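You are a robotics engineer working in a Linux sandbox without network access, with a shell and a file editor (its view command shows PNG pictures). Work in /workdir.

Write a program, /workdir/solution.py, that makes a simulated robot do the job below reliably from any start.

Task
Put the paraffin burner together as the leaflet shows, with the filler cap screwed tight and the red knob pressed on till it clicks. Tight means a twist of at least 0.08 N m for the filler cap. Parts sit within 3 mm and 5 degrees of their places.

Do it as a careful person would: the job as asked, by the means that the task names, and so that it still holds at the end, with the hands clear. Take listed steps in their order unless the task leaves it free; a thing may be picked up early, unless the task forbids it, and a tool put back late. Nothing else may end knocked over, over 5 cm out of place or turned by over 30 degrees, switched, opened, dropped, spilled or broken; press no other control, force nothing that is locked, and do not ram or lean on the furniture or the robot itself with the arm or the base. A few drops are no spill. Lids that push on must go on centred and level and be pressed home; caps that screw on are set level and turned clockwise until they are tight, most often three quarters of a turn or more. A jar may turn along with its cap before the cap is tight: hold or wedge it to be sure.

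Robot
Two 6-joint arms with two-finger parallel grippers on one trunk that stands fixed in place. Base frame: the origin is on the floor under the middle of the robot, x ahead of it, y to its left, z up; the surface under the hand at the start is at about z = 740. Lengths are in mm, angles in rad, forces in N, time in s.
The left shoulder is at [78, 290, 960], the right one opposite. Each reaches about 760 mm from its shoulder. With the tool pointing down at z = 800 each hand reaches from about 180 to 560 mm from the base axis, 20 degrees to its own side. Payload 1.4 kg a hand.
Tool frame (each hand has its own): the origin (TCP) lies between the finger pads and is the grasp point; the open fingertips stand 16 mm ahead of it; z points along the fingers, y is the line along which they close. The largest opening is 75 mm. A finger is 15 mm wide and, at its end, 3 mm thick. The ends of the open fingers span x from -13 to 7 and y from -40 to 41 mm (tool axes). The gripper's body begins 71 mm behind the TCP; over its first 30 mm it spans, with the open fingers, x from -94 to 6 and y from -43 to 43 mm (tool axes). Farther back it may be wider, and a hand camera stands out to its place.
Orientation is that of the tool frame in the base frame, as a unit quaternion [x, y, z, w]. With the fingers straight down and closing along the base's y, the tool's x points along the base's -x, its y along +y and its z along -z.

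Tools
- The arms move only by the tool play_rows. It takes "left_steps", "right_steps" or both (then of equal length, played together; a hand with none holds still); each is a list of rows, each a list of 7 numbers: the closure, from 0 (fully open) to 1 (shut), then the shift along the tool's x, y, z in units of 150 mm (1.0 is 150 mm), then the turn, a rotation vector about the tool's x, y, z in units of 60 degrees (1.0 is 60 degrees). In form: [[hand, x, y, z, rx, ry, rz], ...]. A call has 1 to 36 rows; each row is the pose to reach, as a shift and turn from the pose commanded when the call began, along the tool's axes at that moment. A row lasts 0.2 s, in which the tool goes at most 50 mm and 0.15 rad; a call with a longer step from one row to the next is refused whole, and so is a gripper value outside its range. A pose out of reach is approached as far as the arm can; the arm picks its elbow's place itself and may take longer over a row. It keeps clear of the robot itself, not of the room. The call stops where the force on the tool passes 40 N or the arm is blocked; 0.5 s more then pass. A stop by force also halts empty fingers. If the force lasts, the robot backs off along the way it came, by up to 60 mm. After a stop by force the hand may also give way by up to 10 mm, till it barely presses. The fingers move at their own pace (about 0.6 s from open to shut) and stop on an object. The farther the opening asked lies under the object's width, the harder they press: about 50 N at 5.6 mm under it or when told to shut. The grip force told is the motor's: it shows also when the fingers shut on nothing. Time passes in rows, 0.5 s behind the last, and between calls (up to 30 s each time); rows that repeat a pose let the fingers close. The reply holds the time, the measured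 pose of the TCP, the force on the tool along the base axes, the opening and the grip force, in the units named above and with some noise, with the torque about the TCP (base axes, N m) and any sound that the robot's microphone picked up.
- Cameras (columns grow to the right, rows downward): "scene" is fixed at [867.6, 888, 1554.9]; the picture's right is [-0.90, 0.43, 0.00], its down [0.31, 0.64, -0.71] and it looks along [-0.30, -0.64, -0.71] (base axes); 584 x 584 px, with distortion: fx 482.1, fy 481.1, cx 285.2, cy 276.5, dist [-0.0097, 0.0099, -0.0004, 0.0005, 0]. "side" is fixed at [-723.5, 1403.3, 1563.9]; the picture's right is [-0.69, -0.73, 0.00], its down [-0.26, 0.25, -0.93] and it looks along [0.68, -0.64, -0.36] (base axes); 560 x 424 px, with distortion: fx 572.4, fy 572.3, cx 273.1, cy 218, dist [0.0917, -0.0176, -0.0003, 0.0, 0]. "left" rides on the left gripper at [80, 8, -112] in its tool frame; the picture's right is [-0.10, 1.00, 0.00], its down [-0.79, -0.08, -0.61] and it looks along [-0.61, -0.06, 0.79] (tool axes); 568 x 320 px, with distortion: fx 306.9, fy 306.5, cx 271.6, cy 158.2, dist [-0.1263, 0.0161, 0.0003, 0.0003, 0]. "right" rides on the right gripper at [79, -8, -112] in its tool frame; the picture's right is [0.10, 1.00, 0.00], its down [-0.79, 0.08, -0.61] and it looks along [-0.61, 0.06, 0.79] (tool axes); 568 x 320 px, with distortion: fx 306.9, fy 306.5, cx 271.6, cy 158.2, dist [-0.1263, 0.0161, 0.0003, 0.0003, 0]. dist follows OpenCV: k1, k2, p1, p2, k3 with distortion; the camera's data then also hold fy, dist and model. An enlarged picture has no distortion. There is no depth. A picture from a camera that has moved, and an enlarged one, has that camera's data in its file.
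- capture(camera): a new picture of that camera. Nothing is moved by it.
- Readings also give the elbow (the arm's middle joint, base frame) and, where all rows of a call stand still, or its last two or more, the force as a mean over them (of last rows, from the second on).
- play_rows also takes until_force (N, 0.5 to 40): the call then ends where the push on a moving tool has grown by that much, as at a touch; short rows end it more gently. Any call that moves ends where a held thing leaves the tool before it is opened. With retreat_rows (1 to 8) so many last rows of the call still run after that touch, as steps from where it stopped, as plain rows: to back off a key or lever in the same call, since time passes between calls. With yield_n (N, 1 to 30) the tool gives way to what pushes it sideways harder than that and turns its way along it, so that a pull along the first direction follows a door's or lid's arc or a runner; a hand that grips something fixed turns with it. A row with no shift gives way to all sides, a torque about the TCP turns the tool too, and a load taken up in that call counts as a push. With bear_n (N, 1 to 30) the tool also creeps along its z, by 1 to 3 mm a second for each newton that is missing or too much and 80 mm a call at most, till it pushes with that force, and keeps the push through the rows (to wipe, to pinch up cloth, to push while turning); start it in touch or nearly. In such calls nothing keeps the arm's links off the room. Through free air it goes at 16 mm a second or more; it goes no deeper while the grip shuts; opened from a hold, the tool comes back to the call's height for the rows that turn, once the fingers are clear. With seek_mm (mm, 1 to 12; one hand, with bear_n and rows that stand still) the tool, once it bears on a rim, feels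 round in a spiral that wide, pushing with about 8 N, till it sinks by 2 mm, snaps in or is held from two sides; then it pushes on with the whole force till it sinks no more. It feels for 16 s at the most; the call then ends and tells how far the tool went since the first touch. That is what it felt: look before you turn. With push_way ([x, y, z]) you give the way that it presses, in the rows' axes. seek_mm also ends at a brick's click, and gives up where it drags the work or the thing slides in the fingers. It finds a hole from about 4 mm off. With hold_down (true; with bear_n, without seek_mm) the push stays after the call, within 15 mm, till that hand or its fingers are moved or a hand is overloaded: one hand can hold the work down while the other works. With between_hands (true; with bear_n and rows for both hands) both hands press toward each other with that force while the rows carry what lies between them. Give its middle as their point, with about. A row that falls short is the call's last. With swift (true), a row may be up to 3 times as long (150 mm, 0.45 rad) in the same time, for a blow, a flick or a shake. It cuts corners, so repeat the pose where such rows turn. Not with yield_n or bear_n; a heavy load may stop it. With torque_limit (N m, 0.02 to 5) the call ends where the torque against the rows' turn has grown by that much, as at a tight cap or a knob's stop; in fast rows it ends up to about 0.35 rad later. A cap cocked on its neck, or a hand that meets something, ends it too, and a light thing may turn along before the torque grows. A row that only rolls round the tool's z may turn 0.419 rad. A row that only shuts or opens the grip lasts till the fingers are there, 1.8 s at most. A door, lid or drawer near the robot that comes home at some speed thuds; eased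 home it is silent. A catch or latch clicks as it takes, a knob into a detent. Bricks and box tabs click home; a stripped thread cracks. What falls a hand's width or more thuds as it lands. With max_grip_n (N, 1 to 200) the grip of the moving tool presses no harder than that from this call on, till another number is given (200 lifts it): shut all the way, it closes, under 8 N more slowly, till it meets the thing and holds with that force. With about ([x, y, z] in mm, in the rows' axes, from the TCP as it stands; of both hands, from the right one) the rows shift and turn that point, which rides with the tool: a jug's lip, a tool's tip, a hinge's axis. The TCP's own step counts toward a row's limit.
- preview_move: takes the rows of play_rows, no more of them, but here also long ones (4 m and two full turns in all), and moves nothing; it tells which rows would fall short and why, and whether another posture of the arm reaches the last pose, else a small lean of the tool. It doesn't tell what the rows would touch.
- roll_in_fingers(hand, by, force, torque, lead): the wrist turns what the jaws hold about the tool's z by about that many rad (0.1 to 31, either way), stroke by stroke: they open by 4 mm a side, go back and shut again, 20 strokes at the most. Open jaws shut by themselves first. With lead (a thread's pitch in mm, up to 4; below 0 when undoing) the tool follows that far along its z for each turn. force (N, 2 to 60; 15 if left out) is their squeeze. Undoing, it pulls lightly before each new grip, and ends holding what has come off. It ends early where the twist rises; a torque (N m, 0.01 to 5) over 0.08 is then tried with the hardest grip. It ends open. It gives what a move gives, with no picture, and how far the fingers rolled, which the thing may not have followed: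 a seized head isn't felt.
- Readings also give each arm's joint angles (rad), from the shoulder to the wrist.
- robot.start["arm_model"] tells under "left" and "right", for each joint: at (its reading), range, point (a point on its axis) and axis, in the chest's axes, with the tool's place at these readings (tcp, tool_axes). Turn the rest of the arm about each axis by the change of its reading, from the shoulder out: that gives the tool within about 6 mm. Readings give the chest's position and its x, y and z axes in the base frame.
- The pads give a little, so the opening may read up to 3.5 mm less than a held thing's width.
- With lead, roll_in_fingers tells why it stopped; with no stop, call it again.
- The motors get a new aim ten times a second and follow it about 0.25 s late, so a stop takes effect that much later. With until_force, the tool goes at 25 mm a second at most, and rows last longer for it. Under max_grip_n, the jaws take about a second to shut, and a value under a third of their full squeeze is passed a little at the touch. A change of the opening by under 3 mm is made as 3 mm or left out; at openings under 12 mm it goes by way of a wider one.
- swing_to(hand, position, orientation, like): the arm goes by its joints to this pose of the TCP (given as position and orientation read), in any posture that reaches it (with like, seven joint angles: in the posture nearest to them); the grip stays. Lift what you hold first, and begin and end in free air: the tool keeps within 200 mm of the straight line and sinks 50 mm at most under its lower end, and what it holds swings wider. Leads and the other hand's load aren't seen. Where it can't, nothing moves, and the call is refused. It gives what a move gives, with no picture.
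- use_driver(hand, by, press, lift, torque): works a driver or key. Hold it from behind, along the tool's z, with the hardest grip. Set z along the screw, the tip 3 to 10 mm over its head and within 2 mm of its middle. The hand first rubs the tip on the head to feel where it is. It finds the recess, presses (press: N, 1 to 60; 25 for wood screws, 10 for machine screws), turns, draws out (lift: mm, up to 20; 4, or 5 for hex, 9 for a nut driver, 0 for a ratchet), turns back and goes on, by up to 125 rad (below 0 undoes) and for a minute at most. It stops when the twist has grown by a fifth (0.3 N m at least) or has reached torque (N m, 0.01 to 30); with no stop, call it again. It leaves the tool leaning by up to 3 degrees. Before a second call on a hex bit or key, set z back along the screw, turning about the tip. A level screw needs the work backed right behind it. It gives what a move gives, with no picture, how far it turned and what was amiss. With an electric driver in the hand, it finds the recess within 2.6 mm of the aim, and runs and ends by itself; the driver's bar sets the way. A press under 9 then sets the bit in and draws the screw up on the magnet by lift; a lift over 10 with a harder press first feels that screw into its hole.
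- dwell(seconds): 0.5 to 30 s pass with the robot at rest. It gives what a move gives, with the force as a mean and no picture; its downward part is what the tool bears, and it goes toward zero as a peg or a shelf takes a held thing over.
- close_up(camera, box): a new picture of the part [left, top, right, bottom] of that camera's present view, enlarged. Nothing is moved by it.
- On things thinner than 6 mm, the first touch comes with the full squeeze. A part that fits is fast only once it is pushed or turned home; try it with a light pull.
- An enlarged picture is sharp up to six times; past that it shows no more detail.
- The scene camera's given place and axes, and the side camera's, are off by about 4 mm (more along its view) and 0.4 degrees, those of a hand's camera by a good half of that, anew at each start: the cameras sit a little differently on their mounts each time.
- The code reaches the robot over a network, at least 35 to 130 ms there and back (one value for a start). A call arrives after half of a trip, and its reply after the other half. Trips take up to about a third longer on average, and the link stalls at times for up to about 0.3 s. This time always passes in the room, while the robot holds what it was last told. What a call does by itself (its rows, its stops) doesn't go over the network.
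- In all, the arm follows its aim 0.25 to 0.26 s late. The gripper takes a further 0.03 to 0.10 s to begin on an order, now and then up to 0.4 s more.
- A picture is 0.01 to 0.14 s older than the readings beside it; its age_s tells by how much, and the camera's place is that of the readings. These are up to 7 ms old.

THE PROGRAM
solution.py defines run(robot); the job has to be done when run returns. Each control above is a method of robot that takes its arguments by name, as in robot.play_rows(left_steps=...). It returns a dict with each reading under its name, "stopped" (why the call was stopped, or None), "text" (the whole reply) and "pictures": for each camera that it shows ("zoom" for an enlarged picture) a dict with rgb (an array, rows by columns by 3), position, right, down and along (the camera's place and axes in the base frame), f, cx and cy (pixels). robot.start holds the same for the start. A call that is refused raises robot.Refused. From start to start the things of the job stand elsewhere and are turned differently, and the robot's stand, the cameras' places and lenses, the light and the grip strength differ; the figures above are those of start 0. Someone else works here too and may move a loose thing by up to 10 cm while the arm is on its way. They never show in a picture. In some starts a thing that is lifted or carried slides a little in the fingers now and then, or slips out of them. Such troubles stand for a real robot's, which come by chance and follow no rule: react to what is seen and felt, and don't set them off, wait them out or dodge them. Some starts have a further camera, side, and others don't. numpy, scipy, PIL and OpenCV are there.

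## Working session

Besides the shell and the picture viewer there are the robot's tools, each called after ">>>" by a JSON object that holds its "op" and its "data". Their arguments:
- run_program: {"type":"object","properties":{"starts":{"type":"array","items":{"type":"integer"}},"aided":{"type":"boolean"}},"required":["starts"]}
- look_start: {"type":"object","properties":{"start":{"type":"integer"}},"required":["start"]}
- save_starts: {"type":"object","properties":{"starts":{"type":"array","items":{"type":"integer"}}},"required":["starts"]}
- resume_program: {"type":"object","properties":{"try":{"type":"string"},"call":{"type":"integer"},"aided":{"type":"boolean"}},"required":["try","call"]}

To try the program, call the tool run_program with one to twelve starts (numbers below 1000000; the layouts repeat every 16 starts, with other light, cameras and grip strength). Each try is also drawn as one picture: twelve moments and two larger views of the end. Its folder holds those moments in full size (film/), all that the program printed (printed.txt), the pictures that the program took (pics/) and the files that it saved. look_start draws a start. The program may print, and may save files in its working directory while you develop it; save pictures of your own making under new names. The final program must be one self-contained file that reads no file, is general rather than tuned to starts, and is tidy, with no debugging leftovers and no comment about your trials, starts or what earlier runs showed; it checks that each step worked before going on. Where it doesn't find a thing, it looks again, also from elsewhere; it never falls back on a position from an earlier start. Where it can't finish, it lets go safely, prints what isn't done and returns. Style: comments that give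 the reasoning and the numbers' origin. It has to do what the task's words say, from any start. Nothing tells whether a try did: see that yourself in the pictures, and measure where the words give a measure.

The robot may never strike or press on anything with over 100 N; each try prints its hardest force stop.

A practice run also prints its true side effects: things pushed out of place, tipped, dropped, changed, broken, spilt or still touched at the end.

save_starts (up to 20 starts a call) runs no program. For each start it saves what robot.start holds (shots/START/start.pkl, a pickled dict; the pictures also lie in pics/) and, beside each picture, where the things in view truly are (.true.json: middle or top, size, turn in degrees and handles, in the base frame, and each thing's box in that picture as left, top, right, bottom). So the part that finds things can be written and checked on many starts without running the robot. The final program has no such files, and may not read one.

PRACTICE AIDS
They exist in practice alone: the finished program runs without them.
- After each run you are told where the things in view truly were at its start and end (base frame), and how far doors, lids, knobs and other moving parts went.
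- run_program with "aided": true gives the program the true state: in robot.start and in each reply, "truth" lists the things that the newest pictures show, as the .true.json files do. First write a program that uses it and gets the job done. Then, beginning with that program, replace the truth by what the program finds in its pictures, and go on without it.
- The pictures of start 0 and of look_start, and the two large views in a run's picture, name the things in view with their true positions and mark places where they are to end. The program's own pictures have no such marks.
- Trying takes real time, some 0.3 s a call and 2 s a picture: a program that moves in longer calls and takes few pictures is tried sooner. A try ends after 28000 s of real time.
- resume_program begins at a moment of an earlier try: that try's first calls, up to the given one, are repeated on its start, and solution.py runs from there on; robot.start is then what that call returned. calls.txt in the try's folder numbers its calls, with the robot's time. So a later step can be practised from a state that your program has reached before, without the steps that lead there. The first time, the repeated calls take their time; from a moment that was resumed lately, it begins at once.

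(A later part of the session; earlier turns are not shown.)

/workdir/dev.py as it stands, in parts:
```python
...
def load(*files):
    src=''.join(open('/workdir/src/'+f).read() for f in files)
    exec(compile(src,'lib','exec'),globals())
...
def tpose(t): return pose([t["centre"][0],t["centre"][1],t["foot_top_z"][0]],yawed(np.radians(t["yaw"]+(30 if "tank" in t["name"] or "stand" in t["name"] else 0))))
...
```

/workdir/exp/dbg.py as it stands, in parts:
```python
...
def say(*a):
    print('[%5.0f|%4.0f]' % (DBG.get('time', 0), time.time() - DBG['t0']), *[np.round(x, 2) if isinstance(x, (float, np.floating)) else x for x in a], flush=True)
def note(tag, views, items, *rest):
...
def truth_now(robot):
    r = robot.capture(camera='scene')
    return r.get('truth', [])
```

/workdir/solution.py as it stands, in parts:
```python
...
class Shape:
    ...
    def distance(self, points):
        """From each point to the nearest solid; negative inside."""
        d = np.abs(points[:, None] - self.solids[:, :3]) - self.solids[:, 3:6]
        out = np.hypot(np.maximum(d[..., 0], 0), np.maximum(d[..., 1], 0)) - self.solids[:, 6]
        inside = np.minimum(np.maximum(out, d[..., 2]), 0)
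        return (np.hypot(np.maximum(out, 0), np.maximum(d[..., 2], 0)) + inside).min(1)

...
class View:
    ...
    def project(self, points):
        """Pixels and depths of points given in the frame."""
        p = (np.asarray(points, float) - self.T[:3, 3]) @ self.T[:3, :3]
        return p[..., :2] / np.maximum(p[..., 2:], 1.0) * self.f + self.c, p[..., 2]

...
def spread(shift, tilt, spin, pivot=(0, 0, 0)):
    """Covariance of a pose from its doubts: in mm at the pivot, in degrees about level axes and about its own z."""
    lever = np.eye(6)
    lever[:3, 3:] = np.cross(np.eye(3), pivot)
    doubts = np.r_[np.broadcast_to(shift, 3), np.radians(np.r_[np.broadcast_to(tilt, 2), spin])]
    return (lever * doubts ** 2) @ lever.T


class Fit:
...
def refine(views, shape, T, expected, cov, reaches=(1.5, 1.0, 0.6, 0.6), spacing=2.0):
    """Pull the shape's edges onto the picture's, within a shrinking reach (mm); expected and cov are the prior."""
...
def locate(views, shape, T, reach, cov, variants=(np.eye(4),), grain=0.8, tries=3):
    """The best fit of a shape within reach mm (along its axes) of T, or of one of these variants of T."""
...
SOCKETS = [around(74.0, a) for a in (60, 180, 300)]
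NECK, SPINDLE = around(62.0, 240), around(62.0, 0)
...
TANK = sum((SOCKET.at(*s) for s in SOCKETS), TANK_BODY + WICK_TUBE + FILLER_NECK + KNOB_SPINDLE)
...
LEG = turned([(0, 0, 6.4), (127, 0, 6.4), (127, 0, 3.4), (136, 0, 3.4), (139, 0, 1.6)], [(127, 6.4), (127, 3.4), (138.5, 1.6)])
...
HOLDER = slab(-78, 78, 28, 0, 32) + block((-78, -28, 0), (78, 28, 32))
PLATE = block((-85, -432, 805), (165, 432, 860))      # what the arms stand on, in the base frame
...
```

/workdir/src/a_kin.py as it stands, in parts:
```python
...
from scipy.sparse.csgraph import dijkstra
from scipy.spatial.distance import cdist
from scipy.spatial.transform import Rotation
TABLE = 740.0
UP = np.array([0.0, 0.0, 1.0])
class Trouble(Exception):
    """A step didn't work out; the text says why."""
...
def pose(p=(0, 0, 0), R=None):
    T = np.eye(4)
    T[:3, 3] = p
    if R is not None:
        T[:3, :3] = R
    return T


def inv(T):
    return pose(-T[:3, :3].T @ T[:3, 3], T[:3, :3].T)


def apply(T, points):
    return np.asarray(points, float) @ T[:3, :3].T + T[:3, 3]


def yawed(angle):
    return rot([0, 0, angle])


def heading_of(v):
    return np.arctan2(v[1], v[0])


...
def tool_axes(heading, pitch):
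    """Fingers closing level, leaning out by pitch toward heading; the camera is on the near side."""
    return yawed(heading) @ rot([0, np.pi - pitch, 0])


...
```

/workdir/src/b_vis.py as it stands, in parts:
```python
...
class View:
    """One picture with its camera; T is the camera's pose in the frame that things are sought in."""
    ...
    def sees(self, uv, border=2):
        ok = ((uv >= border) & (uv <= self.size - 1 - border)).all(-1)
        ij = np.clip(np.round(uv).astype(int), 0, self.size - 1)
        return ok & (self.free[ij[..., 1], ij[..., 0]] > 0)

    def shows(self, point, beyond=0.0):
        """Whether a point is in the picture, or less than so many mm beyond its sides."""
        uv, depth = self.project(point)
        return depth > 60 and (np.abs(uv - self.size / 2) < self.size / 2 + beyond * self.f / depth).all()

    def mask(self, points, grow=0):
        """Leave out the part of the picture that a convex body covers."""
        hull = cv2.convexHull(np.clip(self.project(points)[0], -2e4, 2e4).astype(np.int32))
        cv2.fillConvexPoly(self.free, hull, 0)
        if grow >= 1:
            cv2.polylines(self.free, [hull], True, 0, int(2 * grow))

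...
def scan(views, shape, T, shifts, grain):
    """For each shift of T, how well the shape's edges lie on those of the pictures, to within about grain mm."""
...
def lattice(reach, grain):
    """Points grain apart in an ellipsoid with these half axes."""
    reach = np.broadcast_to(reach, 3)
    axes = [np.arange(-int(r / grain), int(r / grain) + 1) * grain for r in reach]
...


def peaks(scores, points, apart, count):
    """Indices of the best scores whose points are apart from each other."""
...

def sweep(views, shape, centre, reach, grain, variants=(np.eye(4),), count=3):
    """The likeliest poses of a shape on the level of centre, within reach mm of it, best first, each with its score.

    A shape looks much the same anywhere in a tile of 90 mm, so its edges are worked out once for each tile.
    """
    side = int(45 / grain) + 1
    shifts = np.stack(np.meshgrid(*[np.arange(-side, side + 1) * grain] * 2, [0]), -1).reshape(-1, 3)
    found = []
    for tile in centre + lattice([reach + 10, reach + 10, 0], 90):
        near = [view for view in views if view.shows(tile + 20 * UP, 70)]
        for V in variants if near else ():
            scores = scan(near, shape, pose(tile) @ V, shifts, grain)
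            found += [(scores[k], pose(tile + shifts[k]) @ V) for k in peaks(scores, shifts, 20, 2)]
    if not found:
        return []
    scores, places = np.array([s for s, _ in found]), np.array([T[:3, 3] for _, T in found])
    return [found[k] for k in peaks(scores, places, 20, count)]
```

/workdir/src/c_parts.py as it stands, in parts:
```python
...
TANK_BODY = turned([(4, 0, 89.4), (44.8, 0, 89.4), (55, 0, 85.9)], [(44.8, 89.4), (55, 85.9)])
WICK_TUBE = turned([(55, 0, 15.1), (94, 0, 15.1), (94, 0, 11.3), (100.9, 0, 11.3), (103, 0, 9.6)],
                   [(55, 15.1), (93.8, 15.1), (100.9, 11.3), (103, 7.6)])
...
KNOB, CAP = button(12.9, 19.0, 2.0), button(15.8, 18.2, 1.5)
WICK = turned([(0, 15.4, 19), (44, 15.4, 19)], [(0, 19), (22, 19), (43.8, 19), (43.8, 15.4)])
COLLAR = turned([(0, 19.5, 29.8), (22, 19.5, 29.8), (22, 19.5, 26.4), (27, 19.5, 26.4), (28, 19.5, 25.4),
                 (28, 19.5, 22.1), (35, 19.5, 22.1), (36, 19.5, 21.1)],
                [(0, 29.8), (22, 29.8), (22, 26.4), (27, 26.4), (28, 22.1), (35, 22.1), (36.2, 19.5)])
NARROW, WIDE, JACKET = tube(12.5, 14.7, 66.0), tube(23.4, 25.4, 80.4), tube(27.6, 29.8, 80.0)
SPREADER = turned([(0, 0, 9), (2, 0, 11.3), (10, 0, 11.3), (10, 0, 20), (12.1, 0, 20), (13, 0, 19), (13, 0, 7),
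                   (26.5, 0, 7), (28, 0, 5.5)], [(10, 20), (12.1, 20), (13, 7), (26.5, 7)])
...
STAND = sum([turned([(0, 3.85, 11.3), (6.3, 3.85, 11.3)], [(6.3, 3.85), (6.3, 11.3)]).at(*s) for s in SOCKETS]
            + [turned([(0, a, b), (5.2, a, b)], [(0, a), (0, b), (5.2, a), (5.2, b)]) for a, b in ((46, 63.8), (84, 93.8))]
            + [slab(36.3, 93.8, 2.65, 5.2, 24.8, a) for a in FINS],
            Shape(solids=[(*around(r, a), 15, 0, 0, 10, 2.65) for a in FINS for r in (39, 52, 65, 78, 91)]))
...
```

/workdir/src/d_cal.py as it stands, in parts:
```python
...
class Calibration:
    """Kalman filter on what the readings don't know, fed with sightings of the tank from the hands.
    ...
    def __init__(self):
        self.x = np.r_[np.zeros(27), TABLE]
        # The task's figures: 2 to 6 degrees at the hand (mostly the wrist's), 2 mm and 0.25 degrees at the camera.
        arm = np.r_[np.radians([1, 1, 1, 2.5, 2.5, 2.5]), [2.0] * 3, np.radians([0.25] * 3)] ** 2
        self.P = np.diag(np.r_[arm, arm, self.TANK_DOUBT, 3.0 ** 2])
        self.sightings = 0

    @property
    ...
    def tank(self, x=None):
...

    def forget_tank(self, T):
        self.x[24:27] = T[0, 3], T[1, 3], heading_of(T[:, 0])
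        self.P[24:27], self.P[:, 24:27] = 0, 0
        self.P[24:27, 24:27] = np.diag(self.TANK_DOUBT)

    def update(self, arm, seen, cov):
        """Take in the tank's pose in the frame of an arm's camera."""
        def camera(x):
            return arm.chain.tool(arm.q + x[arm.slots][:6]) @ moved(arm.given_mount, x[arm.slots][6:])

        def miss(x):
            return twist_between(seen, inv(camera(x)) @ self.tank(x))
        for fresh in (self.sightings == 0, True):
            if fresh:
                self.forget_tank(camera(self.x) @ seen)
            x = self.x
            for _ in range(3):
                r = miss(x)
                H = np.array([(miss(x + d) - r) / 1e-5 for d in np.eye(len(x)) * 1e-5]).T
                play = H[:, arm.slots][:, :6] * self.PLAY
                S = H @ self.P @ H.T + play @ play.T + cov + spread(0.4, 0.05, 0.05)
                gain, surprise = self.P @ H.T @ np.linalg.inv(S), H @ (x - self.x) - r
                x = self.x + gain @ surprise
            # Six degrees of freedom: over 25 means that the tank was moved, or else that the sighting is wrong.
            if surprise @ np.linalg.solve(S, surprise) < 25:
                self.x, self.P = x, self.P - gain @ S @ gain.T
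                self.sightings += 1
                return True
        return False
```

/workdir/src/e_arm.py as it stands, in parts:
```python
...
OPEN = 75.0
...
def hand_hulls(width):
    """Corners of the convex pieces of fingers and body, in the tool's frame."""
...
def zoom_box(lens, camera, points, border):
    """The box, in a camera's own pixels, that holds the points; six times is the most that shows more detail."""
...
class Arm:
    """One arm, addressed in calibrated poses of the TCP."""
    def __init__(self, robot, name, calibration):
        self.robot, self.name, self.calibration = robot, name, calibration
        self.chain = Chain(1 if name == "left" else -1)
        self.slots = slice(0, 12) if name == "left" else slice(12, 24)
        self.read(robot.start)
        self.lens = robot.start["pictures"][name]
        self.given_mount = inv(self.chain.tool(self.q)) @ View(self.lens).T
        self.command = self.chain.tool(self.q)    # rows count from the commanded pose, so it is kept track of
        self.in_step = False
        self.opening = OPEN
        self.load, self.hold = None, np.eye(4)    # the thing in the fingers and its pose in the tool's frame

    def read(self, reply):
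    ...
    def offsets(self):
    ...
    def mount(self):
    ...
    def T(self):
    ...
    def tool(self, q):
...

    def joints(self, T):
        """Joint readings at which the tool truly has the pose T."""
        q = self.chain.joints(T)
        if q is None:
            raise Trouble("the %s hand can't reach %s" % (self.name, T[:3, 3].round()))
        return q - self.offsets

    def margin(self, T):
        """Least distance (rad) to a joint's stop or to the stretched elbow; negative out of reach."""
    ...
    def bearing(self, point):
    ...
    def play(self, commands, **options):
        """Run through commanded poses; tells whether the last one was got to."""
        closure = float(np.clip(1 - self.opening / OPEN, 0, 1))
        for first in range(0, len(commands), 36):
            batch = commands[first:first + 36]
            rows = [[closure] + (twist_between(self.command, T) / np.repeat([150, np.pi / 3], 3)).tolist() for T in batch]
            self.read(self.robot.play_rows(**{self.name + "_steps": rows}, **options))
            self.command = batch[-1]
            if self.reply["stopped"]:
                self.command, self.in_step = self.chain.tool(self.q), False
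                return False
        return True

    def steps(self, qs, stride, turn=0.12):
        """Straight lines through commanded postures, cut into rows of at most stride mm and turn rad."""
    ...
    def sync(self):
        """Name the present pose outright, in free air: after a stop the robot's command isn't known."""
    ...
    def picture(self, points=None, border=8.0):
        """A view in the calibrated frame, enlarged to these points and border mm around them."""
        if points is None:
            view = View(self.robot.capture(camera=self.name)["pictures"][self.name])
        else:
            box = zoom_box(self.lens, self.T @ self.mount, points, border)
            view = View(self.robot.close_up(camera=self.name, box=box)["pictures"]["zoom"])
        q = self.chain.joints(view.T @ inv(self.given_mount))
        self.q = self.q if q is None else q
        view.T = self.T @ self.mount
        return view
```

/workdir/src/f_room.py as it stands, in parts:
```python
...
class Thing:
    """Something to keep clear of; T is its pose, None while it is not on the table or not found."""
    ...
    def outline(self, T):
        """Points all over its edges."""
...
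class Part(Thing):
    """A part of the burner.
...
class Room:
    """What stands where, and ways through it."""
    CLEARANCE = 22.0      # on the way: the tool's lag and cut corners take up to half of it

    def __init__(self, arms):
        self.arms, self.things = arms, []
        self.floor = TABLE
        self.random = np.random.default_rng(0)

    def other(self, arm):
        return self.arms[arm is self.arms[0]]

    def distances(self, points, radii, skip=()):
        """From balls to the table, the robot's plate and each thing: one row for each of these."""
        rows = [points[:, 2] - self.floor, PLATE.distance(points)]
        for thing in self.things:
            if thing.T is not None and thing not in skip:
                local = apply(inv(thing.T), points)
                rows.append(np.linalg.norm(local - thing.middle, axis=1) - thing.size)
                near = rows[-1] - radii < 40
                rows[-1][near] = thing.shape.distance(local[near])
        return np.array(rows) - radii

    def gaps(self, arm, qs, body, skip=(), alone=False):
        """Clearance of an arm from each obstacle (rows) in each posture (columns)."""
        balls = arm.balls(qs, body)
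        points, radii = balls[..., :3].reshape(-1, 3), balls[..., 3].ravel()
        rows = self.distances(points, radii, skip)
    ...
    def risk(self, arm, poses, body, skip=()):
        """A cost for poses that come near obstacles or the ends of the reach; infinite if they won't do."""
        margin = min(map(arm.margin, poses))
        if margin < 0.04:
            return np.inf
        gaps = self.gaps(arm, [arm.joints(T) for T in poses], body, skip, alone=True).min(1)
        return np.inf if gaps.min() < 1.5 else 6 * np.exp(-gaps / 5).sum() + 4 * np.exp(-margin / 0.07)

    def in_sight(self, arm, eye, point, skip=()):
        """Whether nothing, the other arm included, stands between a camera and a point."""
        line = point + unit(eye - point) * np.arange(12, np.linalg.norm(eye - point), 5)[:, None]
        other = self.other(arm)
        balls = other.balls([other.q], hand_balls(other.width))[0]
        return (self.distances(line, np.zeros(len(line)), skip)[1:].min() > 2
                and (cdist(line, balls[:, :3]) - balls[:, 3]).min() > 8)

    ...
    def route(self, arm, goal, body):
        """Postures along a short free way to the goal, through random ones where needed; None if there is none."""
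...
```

View /workdir/v/a.png

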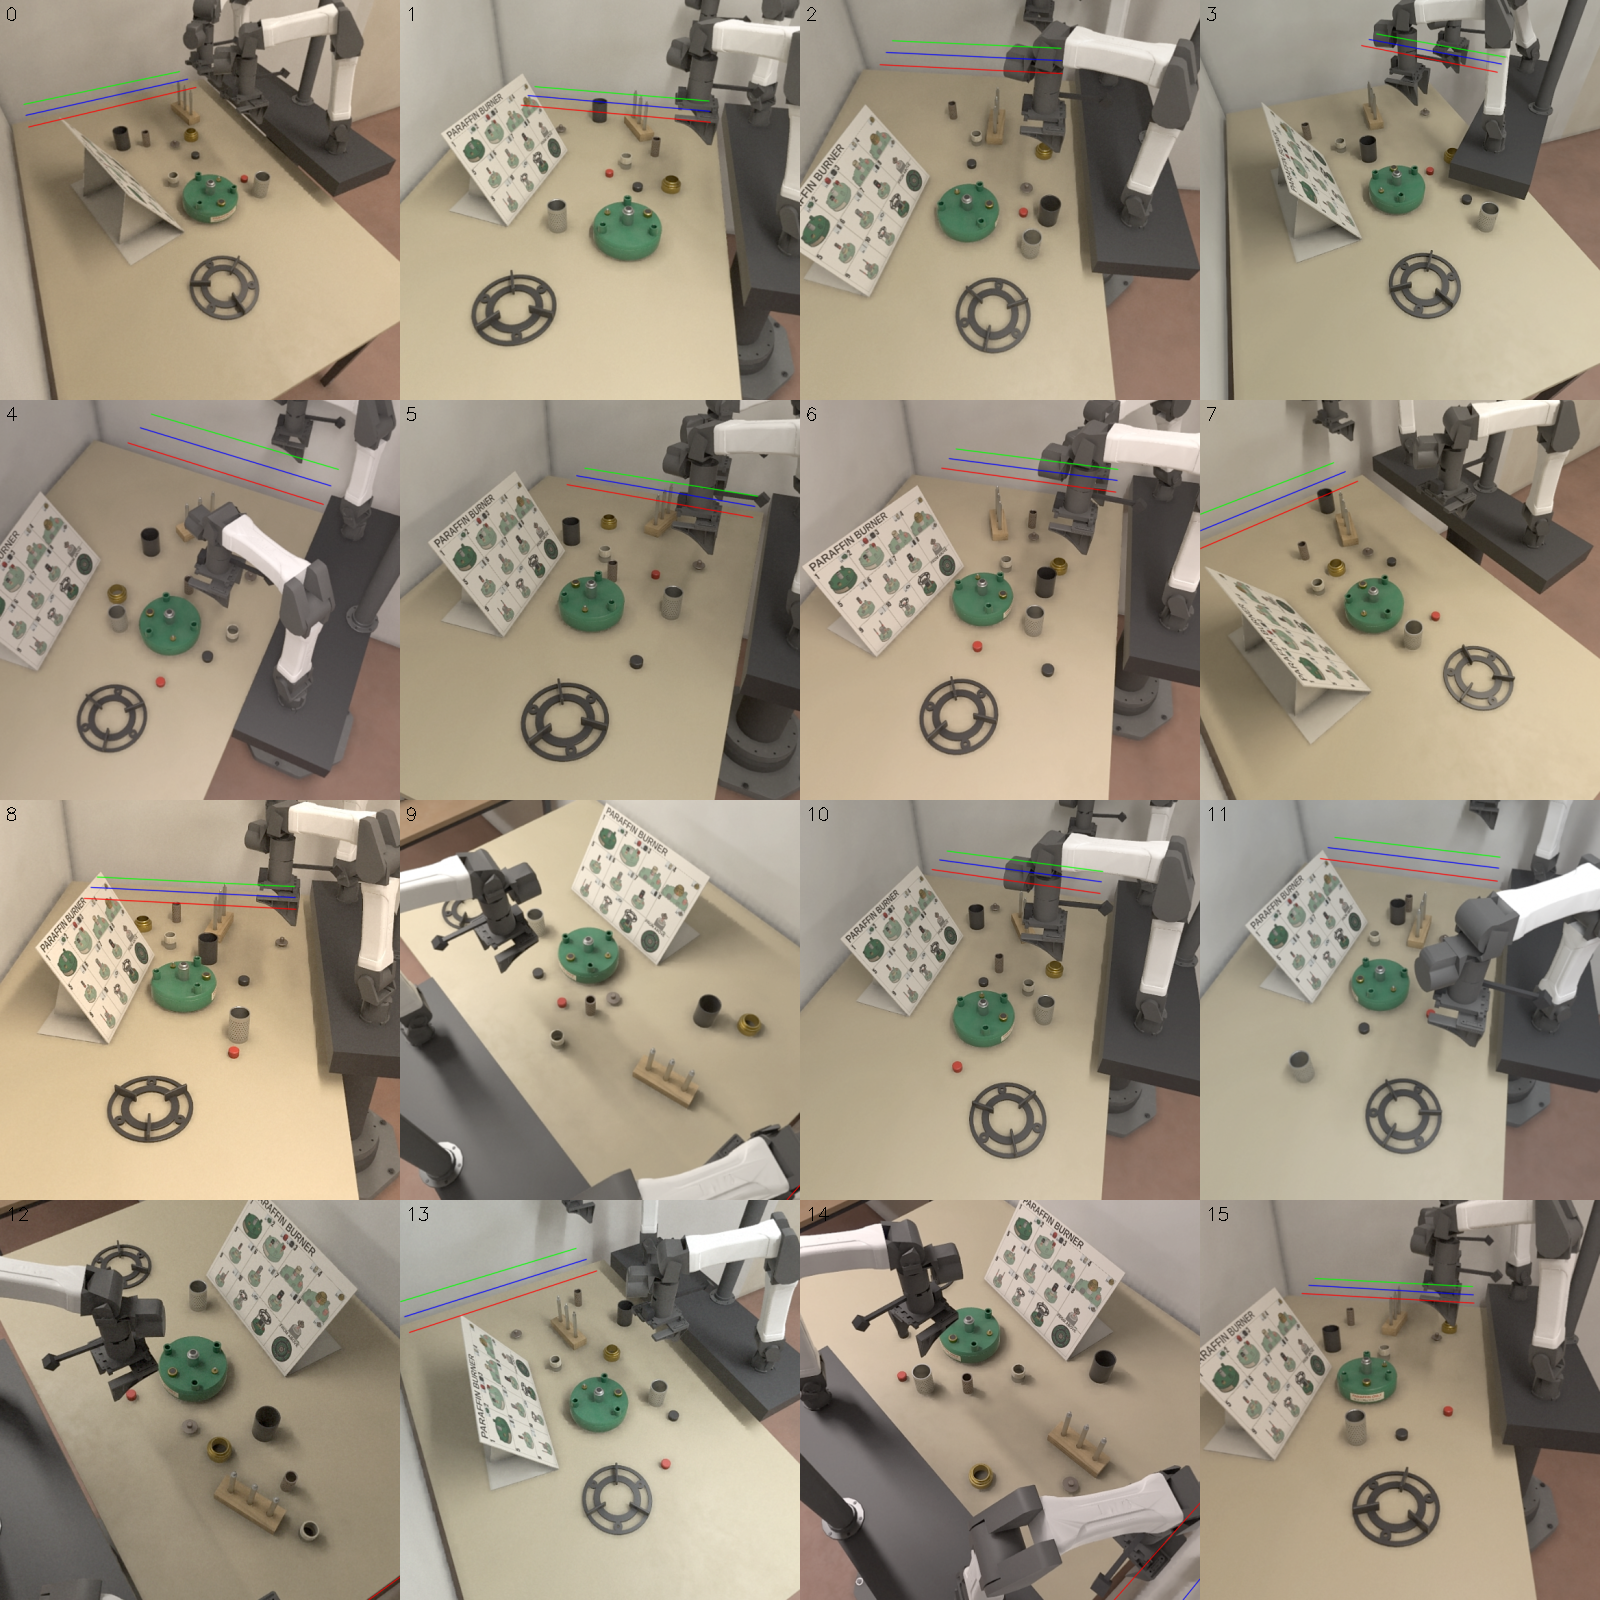

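```bash
cd /workdir; grep -h REPLY runs/*/printed.txt | sed 's/.*REPLY//' | sed 's/[0-9]\+/N/g' | sort | uniq -c | sort -rn | cut -c1-330; grep -h -i leaflet shots/*/pics/*.true.json | head -3; python3 - <<'E'
import json,glob
for k in range(16):
    for f in glob.glob(f'/workdir/shots/{k}/pics/*.true.json'):
        d=json.load(open(f)); d=d if isinstance(d,list) else d.get('things',d)
        for t in d:
            if 'leaf' in t['name']: print(k,f[-16:],t)
E
```

```text
      2  left ['stopped in row N (left hand): the torque grew by the amount asked; the commanded pose is now the measured one']
      2  left ['heard: snap']
      1  left ['left hand out of reach, approached as far as the arm can: row N (row N: the arm would meet the other arm; short by N.N mm and N.N rad)']
      1  left ["left hand out of reach, approached as far as the arm can: row N (row N: the arm can't take that pose from this posture; short by N.N mm and N.N rad)"]
{"time_s": 0.0, "things": [{"name": "paraffin burner tank", "centre": [303.0, 526.0, 791.0], "size": [180.0, 180.0, 103.0], "yaw": 34.0, "tilt": 0, "foot_top_z": [740.0, 843.0], "box": [367, -31, 553, 102]}, {"name": "burner wick", "centre": [594.0, 398.0, 762.0], "size": [38.0, 38.0, 44.0], "yaw": 129.0, "tilt": 0, "foot_top_z": [740.0, 784.0], "box": [321, 190, 349, 226]}, {"name": "burner collar", "centre": [196.0, 275.0, 758.0], "size": [60.0, 60.0, 36.0], "yaw": -118.0, "tilt": 0, "foot_top_z": [740.0, 776.0]}, {"name": "narrow flame tube", "centre": [752.0, 389.0, 773.0], "size": [30.0, 30.0, 66.0], "yaw": 50.0, "tilt": 0, "foot_top_z": [740.0, 806.0], "box": [318, 253, 334, 264]}, {"name": "wide flame tube", "centre": [7.0, 533.0, 780.0], "size": [51.0, 51.0, 80.0], "yaw": -4.0, "tilt": 0, "foot_top_z": [740.0, 820.0]}, {"name":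 "burner jacket", "centre": [477.0, 395.0, 780.0], "size": [60.0, 60.0, 80.0], "yaw": 11.0, "tilt": 0, "foot_top_z": [740.0, 820.0], "box": [311, 121, 361, 193]}, {"name": "flame spreader", "centre": [395.0, 37.0, 754.0], "size": [40.0, 40.0, 28.0], "yaw": -87.0, "tilt": 0, "foot_top_z": [740.0, 768.0], "box": [59, 104, 87, 130]}, {"name": "burner leg", "centre": [549.0, 200.0, 819.0], "size": [13.0, 13.0, 139.0], "yaw": -51.0, "tilt": 0, "foot_top_z": [750.0, 889.0], "box": [201, 197, 211, 238]}, {"name": "burner leg", "centre": [581.0, 162.0, 819.0], "size": [13.0, 13.0, 139.0], "yaw": -51.0, "tilt": 0, "foot_top_z": [750.0, 889.0]}, {"name": "burner leg", "centre": [613.0, 123.0, 819.0], "size": [13.0, 13.0, 139.0], "yaw": -51.0, "tilt": 0, "foot_top_z": [750.0, 889.0]}, {"name": "pot stand", "centre": [102.0, 791.0, 753.0], "size": [188.0, 186.0, 26.0], "yaw": 10.0, "tilt": 0, "foot_top_z": [740.0, 766.0]}, {"name": "filler cap", "centre": [87.0, 459.0, 749.0], "size": [32.0, 32.0, 18.0], "yaw": -98.0, "tilt": 0, "foot_top_z": [740.0, 758.0]}, {"name": "wick knob", "centre": [243.0, 380.0, 749.0], "size": [26.0, 26.0, 19.0], "yaw": 20.0, "tilt": 0, "foot_top_z": [740.0, 759.0]}, {"name": "leg holder", "centre": [581.0, 162.0, 756.0], "size": [156.0, 56.0, 32.0], "yaw": -51.0, "tilt": 0, "foot_top_z": [740.0, 772.0], "box": [202, 168, 233, 223]}, {"name": "burner leaflet", "centre": [540.0, 669.0, 873.0], "size": [420.0, 193.0, 265.0], "yaw": -41.0, "tilt": 0, "foot_top_z": [740.0, 1005.0], "box": [416, 14, 574, 345]}]}
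{"time_s": 0.0, "things": [{"name": "paraffin burner tank", "centre": [303.0, 526.0, 791.0], "size": [180.0, 180.0, 103.0], "yaw": 34.0, "tilt": 0, "foot_top_z": [740.0, 843.0], "box": [558, 83, 581, 162]}, {"name": "burner wick", "centre": [594.0, 398.0, 762.0], "size": [38.0, 38.0, 44.0], "yaw": 129.0, "tilt": 0, "foot_top_z": [740.0, 784.0], "box": [448, 227, 480, 260]}, {"name": "burner collar", "centre": [196.0, 275.0, 758.0], "size": [60.0, 60.0, 36.0], "yaw": -118.0, "tilt": 0, "foot_top_z": [740.0, 776.0], "box": [479, -22, 550, 26]}, {"name": "narrow flame tube", "centre": [752.0, 389.0, 773.0], "size": [30.0, 30.0, 66.0], "yaw": 50.0, "tilt": 0, "foot_top_z": [740.0, 806.0], "box": [423, 298, 439, 314]}, {"name": "wide flame tube", "centre": [7.0, 533.0, 780.0], "size": [51.0, 51.0, 80.0], "yaw": -4.0, "tilt": 0, "foot_top_z": [740.0, 820.0]}, {"name": "burner jacket", "centre": [477.0, 395.0, 780.0], "size": [60.0, 60.0, 80.0], "yaw": 11.0, "tilt": 0, "foot_top_z": [740.0, 820.0], "box": [468, 173, 536, 239]}, {"name": "flame spreader", "centre": [395.0, 37.0, 754.0], "size": [40.0, 40.0, 28.0], "yaw": -87.0, "tilt": 0, "foot_top_z": [740.0, 768.0], "box": [259, 114, 291, 141]}, {"name": "burner leg", "centre": [549.0, 200.0, 819.0], "size": [13.0, 13.0, 139.0], "yaw": -51.0, "tilt": 0, "foot_top_z": [750.0, 889.0]}, {"name": "burner leg", "centre": [581.0, 162.0, 819.0], "size": [13.0, 13.0, 139.0], "yaw": -51.0, "tilt": 0, "foot_top_z": [750.0, 889.0], "box": [335, 237, 340, 255]}, {"name": "burner leg", "centre": [613.0, 123.0, 819.0], "size": [13.0, 13.0, 139.0], "yaw": -51.0, "tilt": 0, "foot_top_z": [750.0, 889.0], "box": [309, 247, 324, 297]}, {"name": "pot stand", "centre": [102.0, 791.0, 753.0], "size": [188.0, 186.0, 26.0], "yaw": 10.0, "tilt": 0, "foot_top_z":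 [740.0, 766.0]}, {"name": "filler cap", "centre": [87.0, 459.0, 749.0], "size": [32.0, 32.0, 18.0], "yaw": -98.0, "tilt": 0, "foot_top_z": [740.0, 758.0]}, {"name": "wick knob", "centre": [243.0, 380.0, 749.0], "size": [26.0, 26.0, 19.0], "yaw": 20.0, "tilt": 0, "foot_top_z": [740.0, 759.0], "box": [548, 33, 577, 62]}, {"name": "leg holder", "centre": [581.0, 162.0, 756.0], "size": [156.0, 56.0, 32.0], "yaw": -51.0, "tilt": 0, "foot_top_z": [740.0, 772.0], "box": [290, 211, 339, 264]}, {"name": "burner leaflet", "centre": [540.0, 669.0, 873.0], "size": [420.0, 193.0, 265.0], "yaw": -41.0, "tilt": 0, "foot_top_z": [740.0, 1005.0], "box": [470, 191, 581, 340]}]}
{"time_s": 0.0, "things": [{"name": "paraffin burner tank", "centre": [303.0, 526.0, 791.0], "size": [180.0, 180.0, 103.0], "yaw": 34.0, "tilt": 0, "foot_top_z": [740.0, 843.0], "box": [246, 241, 329, 312]}, {"name": "burner wick", "centre": [594.0, 398.0, 762.0], "size": [38.0, 38.0, 44.0], "yaw": 129.0, "tilt": 0, "foot_top_z": [740.0, 784.0], "box": [197, 201, 214, 224]}, {"name": "burner collar", "centre": [196.0, 275.0, 758.0], "size": [60.0, 60.0, 36.0], "yaw": -118.0, "tilt": 0, "foot_top_z": [740.0, 776.0], "box": [355, 215, 376, 239]}, {"name": "narrow flame tube", "centre": [752.0, 389.0, 773.0], "size": [30.0, 30.0, 66.0], "yaw": 50.0, "tilt": 0, "foot_top_z": [740.0, 806.0], "box": [148, 178, 163, 205]}, {"name": "wide flame tube", "centre": [7.0, 533.0, 780.0], "size": [51.0, 51.0, 80.0], "yaw": -4.0, "tilt": 0, "foot_top_z": [740.0, 820.0], "box": [404, 294, 437, 339]}, {"name": "burner jacket", "centre": [477.0, 395.0, 780.0], "size": [60.0, 60.0, 80.0], "yaw": 11.0, "tilt": 0, "foot_top_z": [740.0, 820.0], "box": [232, 197, 259, 238]}, {"name": "flame spreader", "centre": [395.0, 37.0, 754.0], "size":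 [40.0, 40.0, 28.0], "yaw": -87.0, "tilt": 0, "foot_top_z": [740.0, 768.0], "box": [322, 157, 336, 168]}, {"name": "burner leg", "centre": [549.0, 200.0, 819.0], "size": [13.0, 13.0, 139.0], "yaw": -51.0, "tilt": 0, "foot_top_z": [750.0, 889.0], "box": [251, 135, 258, 175]}, {"name": "burner leg", "centre": [581.0, 162.0, 819.0], "size": [13.0, 13.0, 139.0], "yaw": -51.0, "tilt": 0, "foot_top_z": [750.0, 889.0], "box": [248, 126, 253, 166]}, {"name": "burner leg", "centre": [613.0, 123.0, 819.0], "size": [13.0, 13.0, 139.0], "yaw": -51.0, "tilt": 0, "foot_top_z": [750.0, 889.0], "box": [244, 117, 249, 157]}, {"name": "pot stand", "centre": [102.0, 791.0, 753.0], "size": [188.0, 186.0, 26.0], "yaw": 10.0, "tilt": 0, "foot_top_z": [740.0, 766.0], "box": [276, 365, 381, 465]}, {"name": "filler cap", "centre": [87.0, 459.0, 749.0], "size": [32.0, 32.0, 18.0], "yaw": -98.0, "tilt": 0, "foot_top_z": [740.0, 758.0], "box": [382, 283, 397, 299]}, {"name": "wick knob", "centre": [243.0, 380.0, 749.0], "size": [26.0, 26.0, 19.0], "yaw": 20.0, "tilt": 0, "foot_top_z": [740.0, 759.0], "box": [330, 243, 341, 256]}, {"name": "leg holder", "centre": [581.0, 162.0, 756.0], "size": [156.0, 56.0, 32.0], "yaw": -51.0, "tilt": 0, "foot_top_z": [740.0, 772.0], "box": [237, 151, 268, 191]}, {"name": "burner leaflet", "centre": [540.0, 669.0, 873.0], "size": [420.0, 193.0, 265.0], "yaw": -41.0, "tilt": 0, "foot_top_z": [740.0, 1005.0], "box": [89, 149, 237, 384]}]}
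3 0_side.true.json {'name': 'burner leaflet', 'centre': [540.0, 669.0, 873.0], 'size': [420.0, 193.0, 265.0], 'yaw': -41.0, 'tilt': 0, 'foot_top_z': [740.0, 1005.0], 'box': [96, 132, 230, 277]}
3 _scene.true.json {'name': 'burner leaflet', 'centre': [540.0, 669.0, 873.0], 'size': [420.0, 193.0, 265.0], 'yaw': -41.0, 'tilt': 0, 'foot_top_z': [740.0, 1005.0], 'box': [89, 149, 237, 384]}
3 _right.true.json {'name': 'burner leaflet', 'centre': [540.0, 669.0, 873.0], 'size': [420.0, 193.0, 265.0], 'yaw': -41.0, 'tilt': 0, 'foot_top_z': [740.0, 1005.0], 'box': [470, 191, 581, 340]}
3 0_left.true.json {'name': 'burner leaflet', 'centre': [540.0, 669.0, 873.0], 'size': [420.0, 193.0, 265.0], 'yaw': -41.0, 'tilt': 0, 'foot_top_z': [740.0, 1005.0], 'box': [416, 14, 574, 345]}
```

```bash
cd /workdir; python3 - <<'E'
p='/workdir/src/b_vis.py'; s=open(p).read()
s=s[:s.index('def sweep(')]
s+='''def tint(views, shape, T, floor):
    """A shape's colour against that of the table round it, as logarithms: brightness, red and blue less green."""
    circle = np.c_[np.cos(np.arange(16) * np.pi / 8), np.sin(np.arange(16) * np.pi / 8), np.zeros(16)]
    core = apply(T, np.vstack([[x, y, z] + circle * (max(inner, 0) + outer) / 2 for x, y, inner, outer, z0, z1 in shape.rings
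                               for z in np.linspace(z0, z1, int((z1 - z0) * outer / 150) + 3)[1:-1]]))
    middle = core.mean(0)
    table = [*middle[:2], floor] + circle * (1.5 * np.linalg.norm(core - middle, axis=1).max() + 15)
    colours = []
    for view in views:
        pixels = [uv[view.sees(uv) & (depth > 20)].round().astype(int) for uv, depth in map(view.project, (core, table))]
        if len(pixels[0]) > len(core) / 3 and len(pixels[1]) > 3:
            thing, ground = (np.median(np.log(view.rgb[uv[:, 1], uv[:, 0]] + 10.0), 0) for uv in pixels)
            colours.append(thing - ground)
    red, green, blue = np.median(colours, 0) if colours else np.full(3, np.nan)
    return np.array([(red + green + blue) / 3, red - green, blue - green])


def sweep(views, shape, centre, reach, grain, variants=(np.eye(4),)):
    """Poses that suit a shape on the level of centre and within reach mm of it, each after its score.

    A shape looks much the same anywhere in a tile of 90 mm, so its edges are worked out once for each tile.
    """
    side = int(45 / grain) + 1
    shifts = np.stack(np.meshgrid(*[np.arange(-side, side + 1) * grain] * 2, [0]), -1).reshape(-1, 3)
    found = []
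    for tile in centre + lattice([reach + 10, reach + 10, 0], 90):
        near = [view for view in views if view.shows(tile + 20 * UP, 70)]
        for V in variants if near else ():
            scores = scan(near, shape, pose(tile) @ V, shifts, grain)
            found += [(scores[k], pose(tile + shifts[k]) @ V) for k in peaks(scores, shifts, 20, 2)]
    return found


def best_apart(found, apart, count):
    """The best of some scored poses that are apart from each other."""
    scores, places = np.array([0.0] + [s for s, _ in found]), np.array([np.zeros(3)] + [T[:3, 3] for _, T in found])
    return [found[k - 1] for k in peaks(scores, places, apart, count)]
'''
open(p,'w').write(s)
E
cat > /tmp/t.py <<'E'
exec(open('dev.py').read()); load('e_arm.py')
L=pickle.load(open('layouts.pkl','rb'))
SH={'paraffin burner tank':TANK_BODY+WICK_TUBE,'wick knob':KNOB,'filler cap':CAP,'burner wick':WICK,'burner collar':COLLAR,'narrow flame tube':NARROW,'wide flame tube':WIDE,'burner jacket':JACKET,'flame spreader':SPREADER,'pot stand':STAND}
class R: pass
ims=[]
for k in range(16):
    st=pickle.load(open(f'shots/{k}/start.pkl','rb')); r=R(); r.start=st
    t=[t for t in L[k] if 'tank' in t['name']][0]; TT=tpose(t)
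    out=[]
    for cam in ('scene','left','right'):
        v=View(st['pictures'][cam]); t0=time.time()
        if cam!='scene':
            a=Arm(r,cam,Calibration())
            for hull in hand_hulls(a.width): v.mask(apply(a.T,hull),3)
        S=TANK_BODY+WICK_TUBE
        c=best_apart(sweep([v],S,np.array([400,200,740.]),550,3.0,[pose([0,0,z]) for z in (-25,0,25)]),40,30)
        c=[(s,T,tint([v],S,T,T[2,3])) for s,T in c]
        c=[x for x in c if x[2][1]<-.3]
        out.append(cam+' '+' '.join('%.2f:%d %s'%(s,np.linalg.norm(T[:2,3]-t['centre'][:2]),ti) for s,T,ti in c[:1]))
    print(k,' | '.join(out))
E
python3 /tmp/t.py
```

```text
0 scene 0.45:4 [-0.42 -0.48 -0.17] | left 0.39:57 [-0.58 -0.58 -0.06] | right 0.25:130 [-0.86 -0.45 -0.11]
1 scene 0.43:30 [-0.6  -0.61 -0.11] | left 0.60:6 [-0.49 -0.62 -0.11] | right 
2 scene 0.48:21 [-0.62 -0.66 -0.1 ] | left 0.41:2 [-0.48 -0.57 -0.08] | right 
3 scene 0.42:19 [-0.62 -0.6  -0.08] | left 0.45:14 [-0.21 -0.38  0.03] | right 
4 scene 0.48:19 [-0.58 -0.66 -0.1 ] | left 0.37:33 [-0.28 -0.54 -0.02] | right 
5 scene 0.42:14 [-0.61 -0.63 -0.14] | left 0.46:54 [-0.67 -0.64 -0.12] | right 0.29:7 [-0.9  -0.48 -0.13]
6 scene 0.45:24 [-0.6  -0.63 -0.09] | left 0.37:12 [-0.3  -0.54 -0.06] | right 0.37:53 [-0.51 -0.46 -0.14]
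7 scene 0.47:5 [-0.32 -0.51 -0.04] | left 0.35:5 [-0.34 -0.56 -0.15] | right 0.51:98 [-0.73 -0.37 -0.11]
8 scene 0.35:4 [-0.57 -0.57 -0.09] | left 0.48:14 [-0.39 -0.54 -0.04] | right 
9 scene 0.46:6 [-0.31 -0.42  0.01] | left 0.42:22 [-0.41 -0.5  -0.09] | right 
10 scene 0.45:29 [-0.67 -0.64 -0.11] | left 0.37:22 [-0.53 -0.55 -0.07] | right 
11 scene 0.49:7 [-0.51 -0.61 -0.1 ] | left 0.39:23 [-0.67 -0.61 -0.12] | right 
12 scene 0.41:5 [-0.34 -0.52 -0.02] | left 0.40:50 [-0.64 -0.61 -0.11] | right 
13 scene 0.45:4 [-0.5  -0.62 -0.1 ] | left 0.38:36 [-0.38 -0.51 -0.05] | right 
14 scene 0.39:11 [-0.17 -0.33 -0.05] | left 0.46:5 [-0.59 -0.59 -0.08] | right 
15 scene 0.38:83 [-0.62 -0.57 -0.1 ] | left 0.36:67 [-0.61 -0.56 -0.07] | right 0.43:10 [-0.49 -0.43 -0.05]
```

```bash
cd /workdir; python3 - <<'E'
p='/workdir/src/e_arm.py'; s=open(p).read()
s=s.replace('''            if self.reply["stopped"]:
                self.command, self.in_step = self.chain.tool(self.q), False
                return False
''','''            self.stop = self.reply["stopped"] or ("out of reach" if "out of reach" in self.reply["text"] else None)
            if self.stop:
                self.command, self.in_step = self.chain.tool(self.q), False
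                return False
''')
s=s.replace('''        self.in_step = False
        self.opening = OPEN''','''        self.in_step, self.stop = False, None
        self.opening = OPEN''')
s=s.replace('''        view.T = self.T @ self.mount
        return view''','''        view.T, view.arm, view.q = self.camera(self.q), self, self.q
        return view''')
s=s.replace('''    def joints(self, T):
        """Joint readings''','''    def camera(self, q):
        return self.tool(q) @ self.mount

    def joints(self, T):
        """Joint readings''')
s=s.replace("zoom_box(self.lens, self.T @ self.mount, points, border)","zoom_box(self.lens, self.camera(self.q), points, border)")
open(p,'w').write(s)

p='/workdir/src/a_kin.py'; s=open(p).read()
s=s.replace("from scipy.spatial.distance","from scipy.spatial import ConvexHull\nfrom scipy.spatial.distance")
open(p,'w').write(s)

p='/workdir/src/f_room.py'; s=open(p).read()
s=s.replace('''    CLEARANCE = 22.0      # on the way: the tool's lag and cut corners take up to half of it

    def __init__(self, arms):
        self.arms, self.things = arms, []
        self.floor = TABLE
        self.random = np.random.default_rng(0)
''','''    CLEARANCE = 22.0      # on the way: the tool's lag and cut corners take up to half of it
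    FRINGE = 110.0        # how far an arm may stick out of the ground that is known to be free of walls

    def __init__(self, arms, things):
        self.arms, self.things = arms, things
        self.floor = TABLE
        self.random = np.random.default_rng(0)
        self.ground = np.vstack([Thing("plate", PLATE).corners] + [arm.T[:3, 3] for arm in arms])[:, :2]
        self.claim([arm.chain.base + [250, 0, 0] for arm in arms])

    def claim(self, points):
        """Where things stand there is no wall, nor between them and the robot."""
        hull = ConvexHull(np.vstack([self.ground, np.array(points)[:, :2]]))
        self.ground, self.fence = hull.points[hull.vertices], hull.equations

    def beyond(self, points):
        return (points[:, :2] @ self.fence[:, :2].T + self.fence[:, 2]).max(1)
''')
s=s.replace('''        """From balls to the table, the robot's plate and each thing: one row for each of these."""
        rows = [points[:, 2] - self.floor, PLATE.distance(points)]''','''        """From balls to the unknown room, the table, the robot's plate and each thing: one row for each of these."""
        rows = [self.FRINGE - self.beyond(points), points[:, 2] - self.floor, PLATE.distance(points)]''')
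s=s.replace('''        return np.inf if gaps.min() < 1.5 else 6 * np.exp(-gaps / 5).sum() + 4 * np.exp(-margin / 0.07)''','''        if gaps.min() < 1.5:
            return np.inf
        return 6 * np.exp(-gaps / 5).sum() + 4 * np.exp(-margin / 0.07) + 4 * np.exp(-gaps[0] / 30)''')
s=s.replace("skip)[1:].min() > 2","skip)[2:].min() > 2")
open(p,'w').write(s)
E
cat > src/g_eyes.py <<'E'


# ---------------------------------------------------------------- looking

def level(T):
    return pose(T[:3, 3], yawed(heading_of(T[:, 0])))


def spins(step, span=np.pi):
    return [pose(R=yawed(a)) for a in np.arange(-int(span / step), int(span / step) + 1) * step]


def make_parts():
    """The parts in the leaflet's order."""
    return [Part("knob", KNOB, (*SPINDLE, 61), 72.3, (0, 0, 11.5), 25.8, 40),
            Part("filler cap", CAP, (*NECK, 57), 69, (0, 0, 11), 31.6, 20),
            Part("wick", WICK, (0, 0, 55), 94, (0, 0, 30), 38, 20),
            Part("collar", COLLAR, (0, 0, 55), 99, (0, 0, 13), 59.6, 20),
            Part("narrow tube", NARROW, (0, 0, 94), 103, (0, 0, 48), 29.4, 20),
            Part("wide tube", WIDE, (0, 0, 83), 91, (0, 0, 62), 50.8, 20),
            Part("jacket", JACKET, (0, 0, 77), 163, (0, 0, 62), 59.6, 20),
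            Part("spreader", SPREADER, (0, 0, 150), 160, (0, 0, 22), 14, 20),
            *[Part("leg", LEG, (*socket, 55), 79, (0, 0, 108), 12.8, 20) for socket in SOCKETS],
            Part("pot stand", STAND, (0, 0, 182), 194, (48, 0, 15), 5.3, 60)]


class Lookout:
    """Both arms with what they know of the table: travelling and looking."""
    # Places high up near an arm's base from which its camera takes in the table: heading (outward) and pitch.
    STATIONS = [{"left": [(-0.6, 0.15), (0.1, 0.15), (0.8, 0.15)], "right": [(-0.65, 0.15), (-0.1, 0.15)]},
                {"left": [(1.5, 0.0), (1.9, -0.3), (0.6, -0.3), (-0.4, -0.3), (0.3, 0.45)], "right": [(-0.4, -0.3), (-0.3, 0.45)]}]

    def __init__(self, robot):
        self.robot, self.calibration = robot, Calibration()
        self.arms = [Arm(robot, name, self.calibration) for name in ("left", "right")]
        self.tank, self.holder, self.parts = Thing("tank", TANK), Thing("leg holder", HOLDER), make_parts()
        self.room = Room(self.arms, [self.tank, self.holder] + self.parts)
        self.album = []       # wide views of the table

    def look(self, arm, points=None, border=8.0):
        """A view from a hand, with both hands masked and all things known to hide what is behind them."""
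        view = arm.picture(points, border)
        for each in self.arms:
            for hull in hand_hulls(each.width):
                corners = apply(each.T, hull)
                depth = view.project(corners)[1]
                if depth.min() > 20:
                    view.mask(corners, (1.5 if each is arm else 3.0) * view.f[0] / depth.mean())
            if each.load:
                view.hiders[each.load] = each.T @ each.hold
        view.hiders.update({thing: thing.T for thing in self.room.things if thing.T is not None})
        return view

    def station(self, arm, heading, pitch):
        heading *= arm.chain.side
        return pose(arm.chain.base + yawed(heading) @ [225, 0, 65], tool_axes(heading, pitch))

    def park(self, arm):
        """Out of the way, high in front of its own shoulder."""
        return self.travel(arm, self.station(arm, 0.1 if arm.chain.side > 0 else -0.1, 0.15), polite=False)

    def travel(self, arm, goal, opening=None, polite=True):
        """Go to a pose by a free way; the other arm makes room if need be. False if there is no way."""
        if arm.margin(goal) < 0.01:
            return False
        other = self.room.other(arm)
        polite = polite and not other.load
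        for last_try in (not polite, True):
            arm.sync()
            body = arm.body() if opening is None else np.vstack([arm.body(), arm.body(opening)])
            free = self.room.gaps(arm, [arm.joints(goal)], body)[-1, 0] > (40 if polite else 10)
            way = self.room.route(arm, goal, body) if free else None
            if way:
                arm.opening = arm.opening if opening is None else opening
                if arm.play(arm.steps(way, 30.0)):
                    return True
                if arm.stop != "out of reach":
                    raise Trouble("the %s arm was stopped on its way: %s" % (arm.name, arm.stop))
            if last_try:
                return False
            self.park(other)

    def face(self, arm, point, swing, pitch, distance, skip=()):
        """Bring a hand's camera to see a point, as nearly as can be at this swing, pitch and distance."""
        choices = np.stack(np.meshgrid(np.arange(-6, 7) * 0.2, np.arange(-2, 8) * 0.15, np.arange(150, 700, 35)), -1).reshape(-1, 3)
        cost = np.linalg.norm((choices - [swing, pitch, distance]) / [0.5, 0.3, 90], axis=1)
        body, lens, tries = arm.body(), arm.mount[:3, 3], 0
        for s, p, d in choices[np.argsort(cost)]:
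            R = tool_axes(arm.bearing(point) + s, p)
            # 24 degrees off the tool's axis is the middle of what the fingers leave free.
            T = pose(point - R @ (lens + d * np.array([-np.sin(0.42), 0, np.cos(0.42)])), R)
            if (arm.margin(T) > 0.08 and self.room.gaps(arm, [arm.joints(T)], body).min() > 30
                    and self.room.in_sight(arm, apply(T, lens), point, skip)):
                tries += 1
                if self.travel(arm, T, None if arm.load else OPEN, polite=False):
                    return True
                if tries > 4:
                    break
        return False

    def spot_tank(self, arm, centre, reach):
        """Seek the tank within reach mm of centre, with no trust in the calibration; a view of it and its fit there."""
        wide, body = self.look(arm), TANK_BODY + WICK_TUBE
        wide.hiders.pop(self.tank, None)
        heights = [pose([0, 0, z]) for z in (-25, 0, 25)]
        found = best_apart(sweep([wide], body, np.r_[centre[:2], self.calibration.table], reach, 3.0, heights), 40, 30)
        # The pot stand's rings look much like the tank's rim; only the tank is green.
        for _, T in best_apart([(s, T) for s, T in found if tint([wide], TANK_BODY, T, T[2, 3])[1] < -0.3], 100, 2):
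            view = self.look(arm, self.tank.outline(T), 45)
            view.hiders.pop(self.tank, None)
            guesses = best_apart(sweep([view], body, T[:3, 3], 90, 3.0, [pose([0, 0, z]) for z in range(-48, 49, 12)]), 8, 4)
            fits = []
            for _, G in guesses:
                G = refine([view], body, G, G, spread(20, 4, 0.01), (6, 4, 2.5, 1.5, 1.5)).T
                fits.append(locate([view], self.tank.shape, G, 6, spread(20, 4, 10), spins(0.06), 3.0, 2))
            fit = max(fits, key=lambda fit: fit.support, default=Fit(T))
            note("spot tank", [view], [(TANK, fit.T)], fit.support, fit.count)
            if fit.support > 0.35 and fit.count > 150:
                return view, fit
        return None, None

    def sight_tank(self, arm):
        """Measure the tank from where a hand is, for the calibration; also where it has been moved to."""
        known, fit = self.tank.T is not None, None
        if known and self.calibration.knows(arm):
            view = self.look(arm, self.tank.outline(self.tank.T), 30)
            view.hiders.pop(self.tank)
            fit = locate([view], self.tank.shape, self.tank.T, 27, spread(30, 5, 10), spins(0.05, 0.06), 3.0)
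            note("cal", [view], [(TANK, fit.T)], fit.support, fit.count)
        if not (fit and fit.support > 0.35 and fit.count > 150):
            view, fit = self.spot_tank(arm, *((self.tank.T[:3, 3], 220) if known else (arm.T[:3, 3], 650)))
        if not (fit and self.calibration.update(arm, inv(view.T) @ fit.T, fit.cov)):
            return False
        self.tank.T = self.calibration.tank()
        self.room.claim(self.tank.outline(self.tank.T))
        say("tank", self.calibration.x[24:])
        return True

    def calibrate(self):
        """Each hand sees the tank from several sides; that gives its joints' offsets."""
        self.room.floor = TABLE + 150     # over the legs, the tallest parts, for as long as nothing is known
        if not any(self.sight_tank(arm) for arm in self.arms):
            stations = [(arm, s) for lap in self.STATIONS for arm in self.arms for s in lap[arm.name]]
            if not any(self.travel(arm, self.station(arm, *s)) and self.sight_tank(arm) for arm, s in stations):
                raise Trouble("the tank is nowhere to be seen")
        for arm in self.arms:
            for view in ((0, 0.3, 290), (0.8, 0.2, 290), (0, 0.75, 380), (-0.8, 0.2, 290), (0, -0.1, 260)):
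                if self.face(arm, apply(self.tank.T, [0, 0, 60]), *view, [self.tank]) and self.sight_tank(arm):
                    self.album.append(self.look(arm))
            self.park(arm)
E
python3 - <<'E'
p='/workdir/src/d_cal.py'; s=open(p).read()
s=s.replace("        self.sightings = 0\n","        self.sightings = []\n").replace("self.sightings == 0","not self.sightings").replace("self.sightings += 1","self.sightings.append(arm)")
s=s.replace('''    def forget_tank(''','''    def knows(self, arm):
        return arm in self.sightings

    def forget_tank(''')
open(p,'w').write(s)
E
mv src/g_hands.py exp/old_hands.py
cat > mk.sh <<'E'
#!/bin/sh
# usage: mk.sh extra files...   (library first)
cd /workdir
cat src/*.py "$@" > solution.py
python3 -m py_compile solution.py && rm -rf __pycache__
E
cat > exp/e6.py <<'E'


def run(robot):
    job = Lookout(robot)
    job.calibrate()
    say('cal', np.degrees(job.arms[0].offsets), np.degrees(job.arms[1].offsets), job.calibration.x[24:])
    for lap in job.STATIONS:
        for arm in job.arms:
            for s in lap[arm.name]:
                ok = job.travel(arm, job.station(arm, *s))
                say(arm.name, s, ok)
                if ok: job.album.append(job.look(arm))
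            job.park(arm)
    for view in job.album:
        view.T = view.arm.camera(view.q)
        note('album', [view], [(TANK, job.tank.T)])
    pickle.dump(dict(truth=truth_now(robot), start=robot.start['truth'], x=job.calibration.x), open('truth.pkl', 'wb'))
E
./mk.sh exp/dbg.py exp/e6.py
```

```text
(no output)
```

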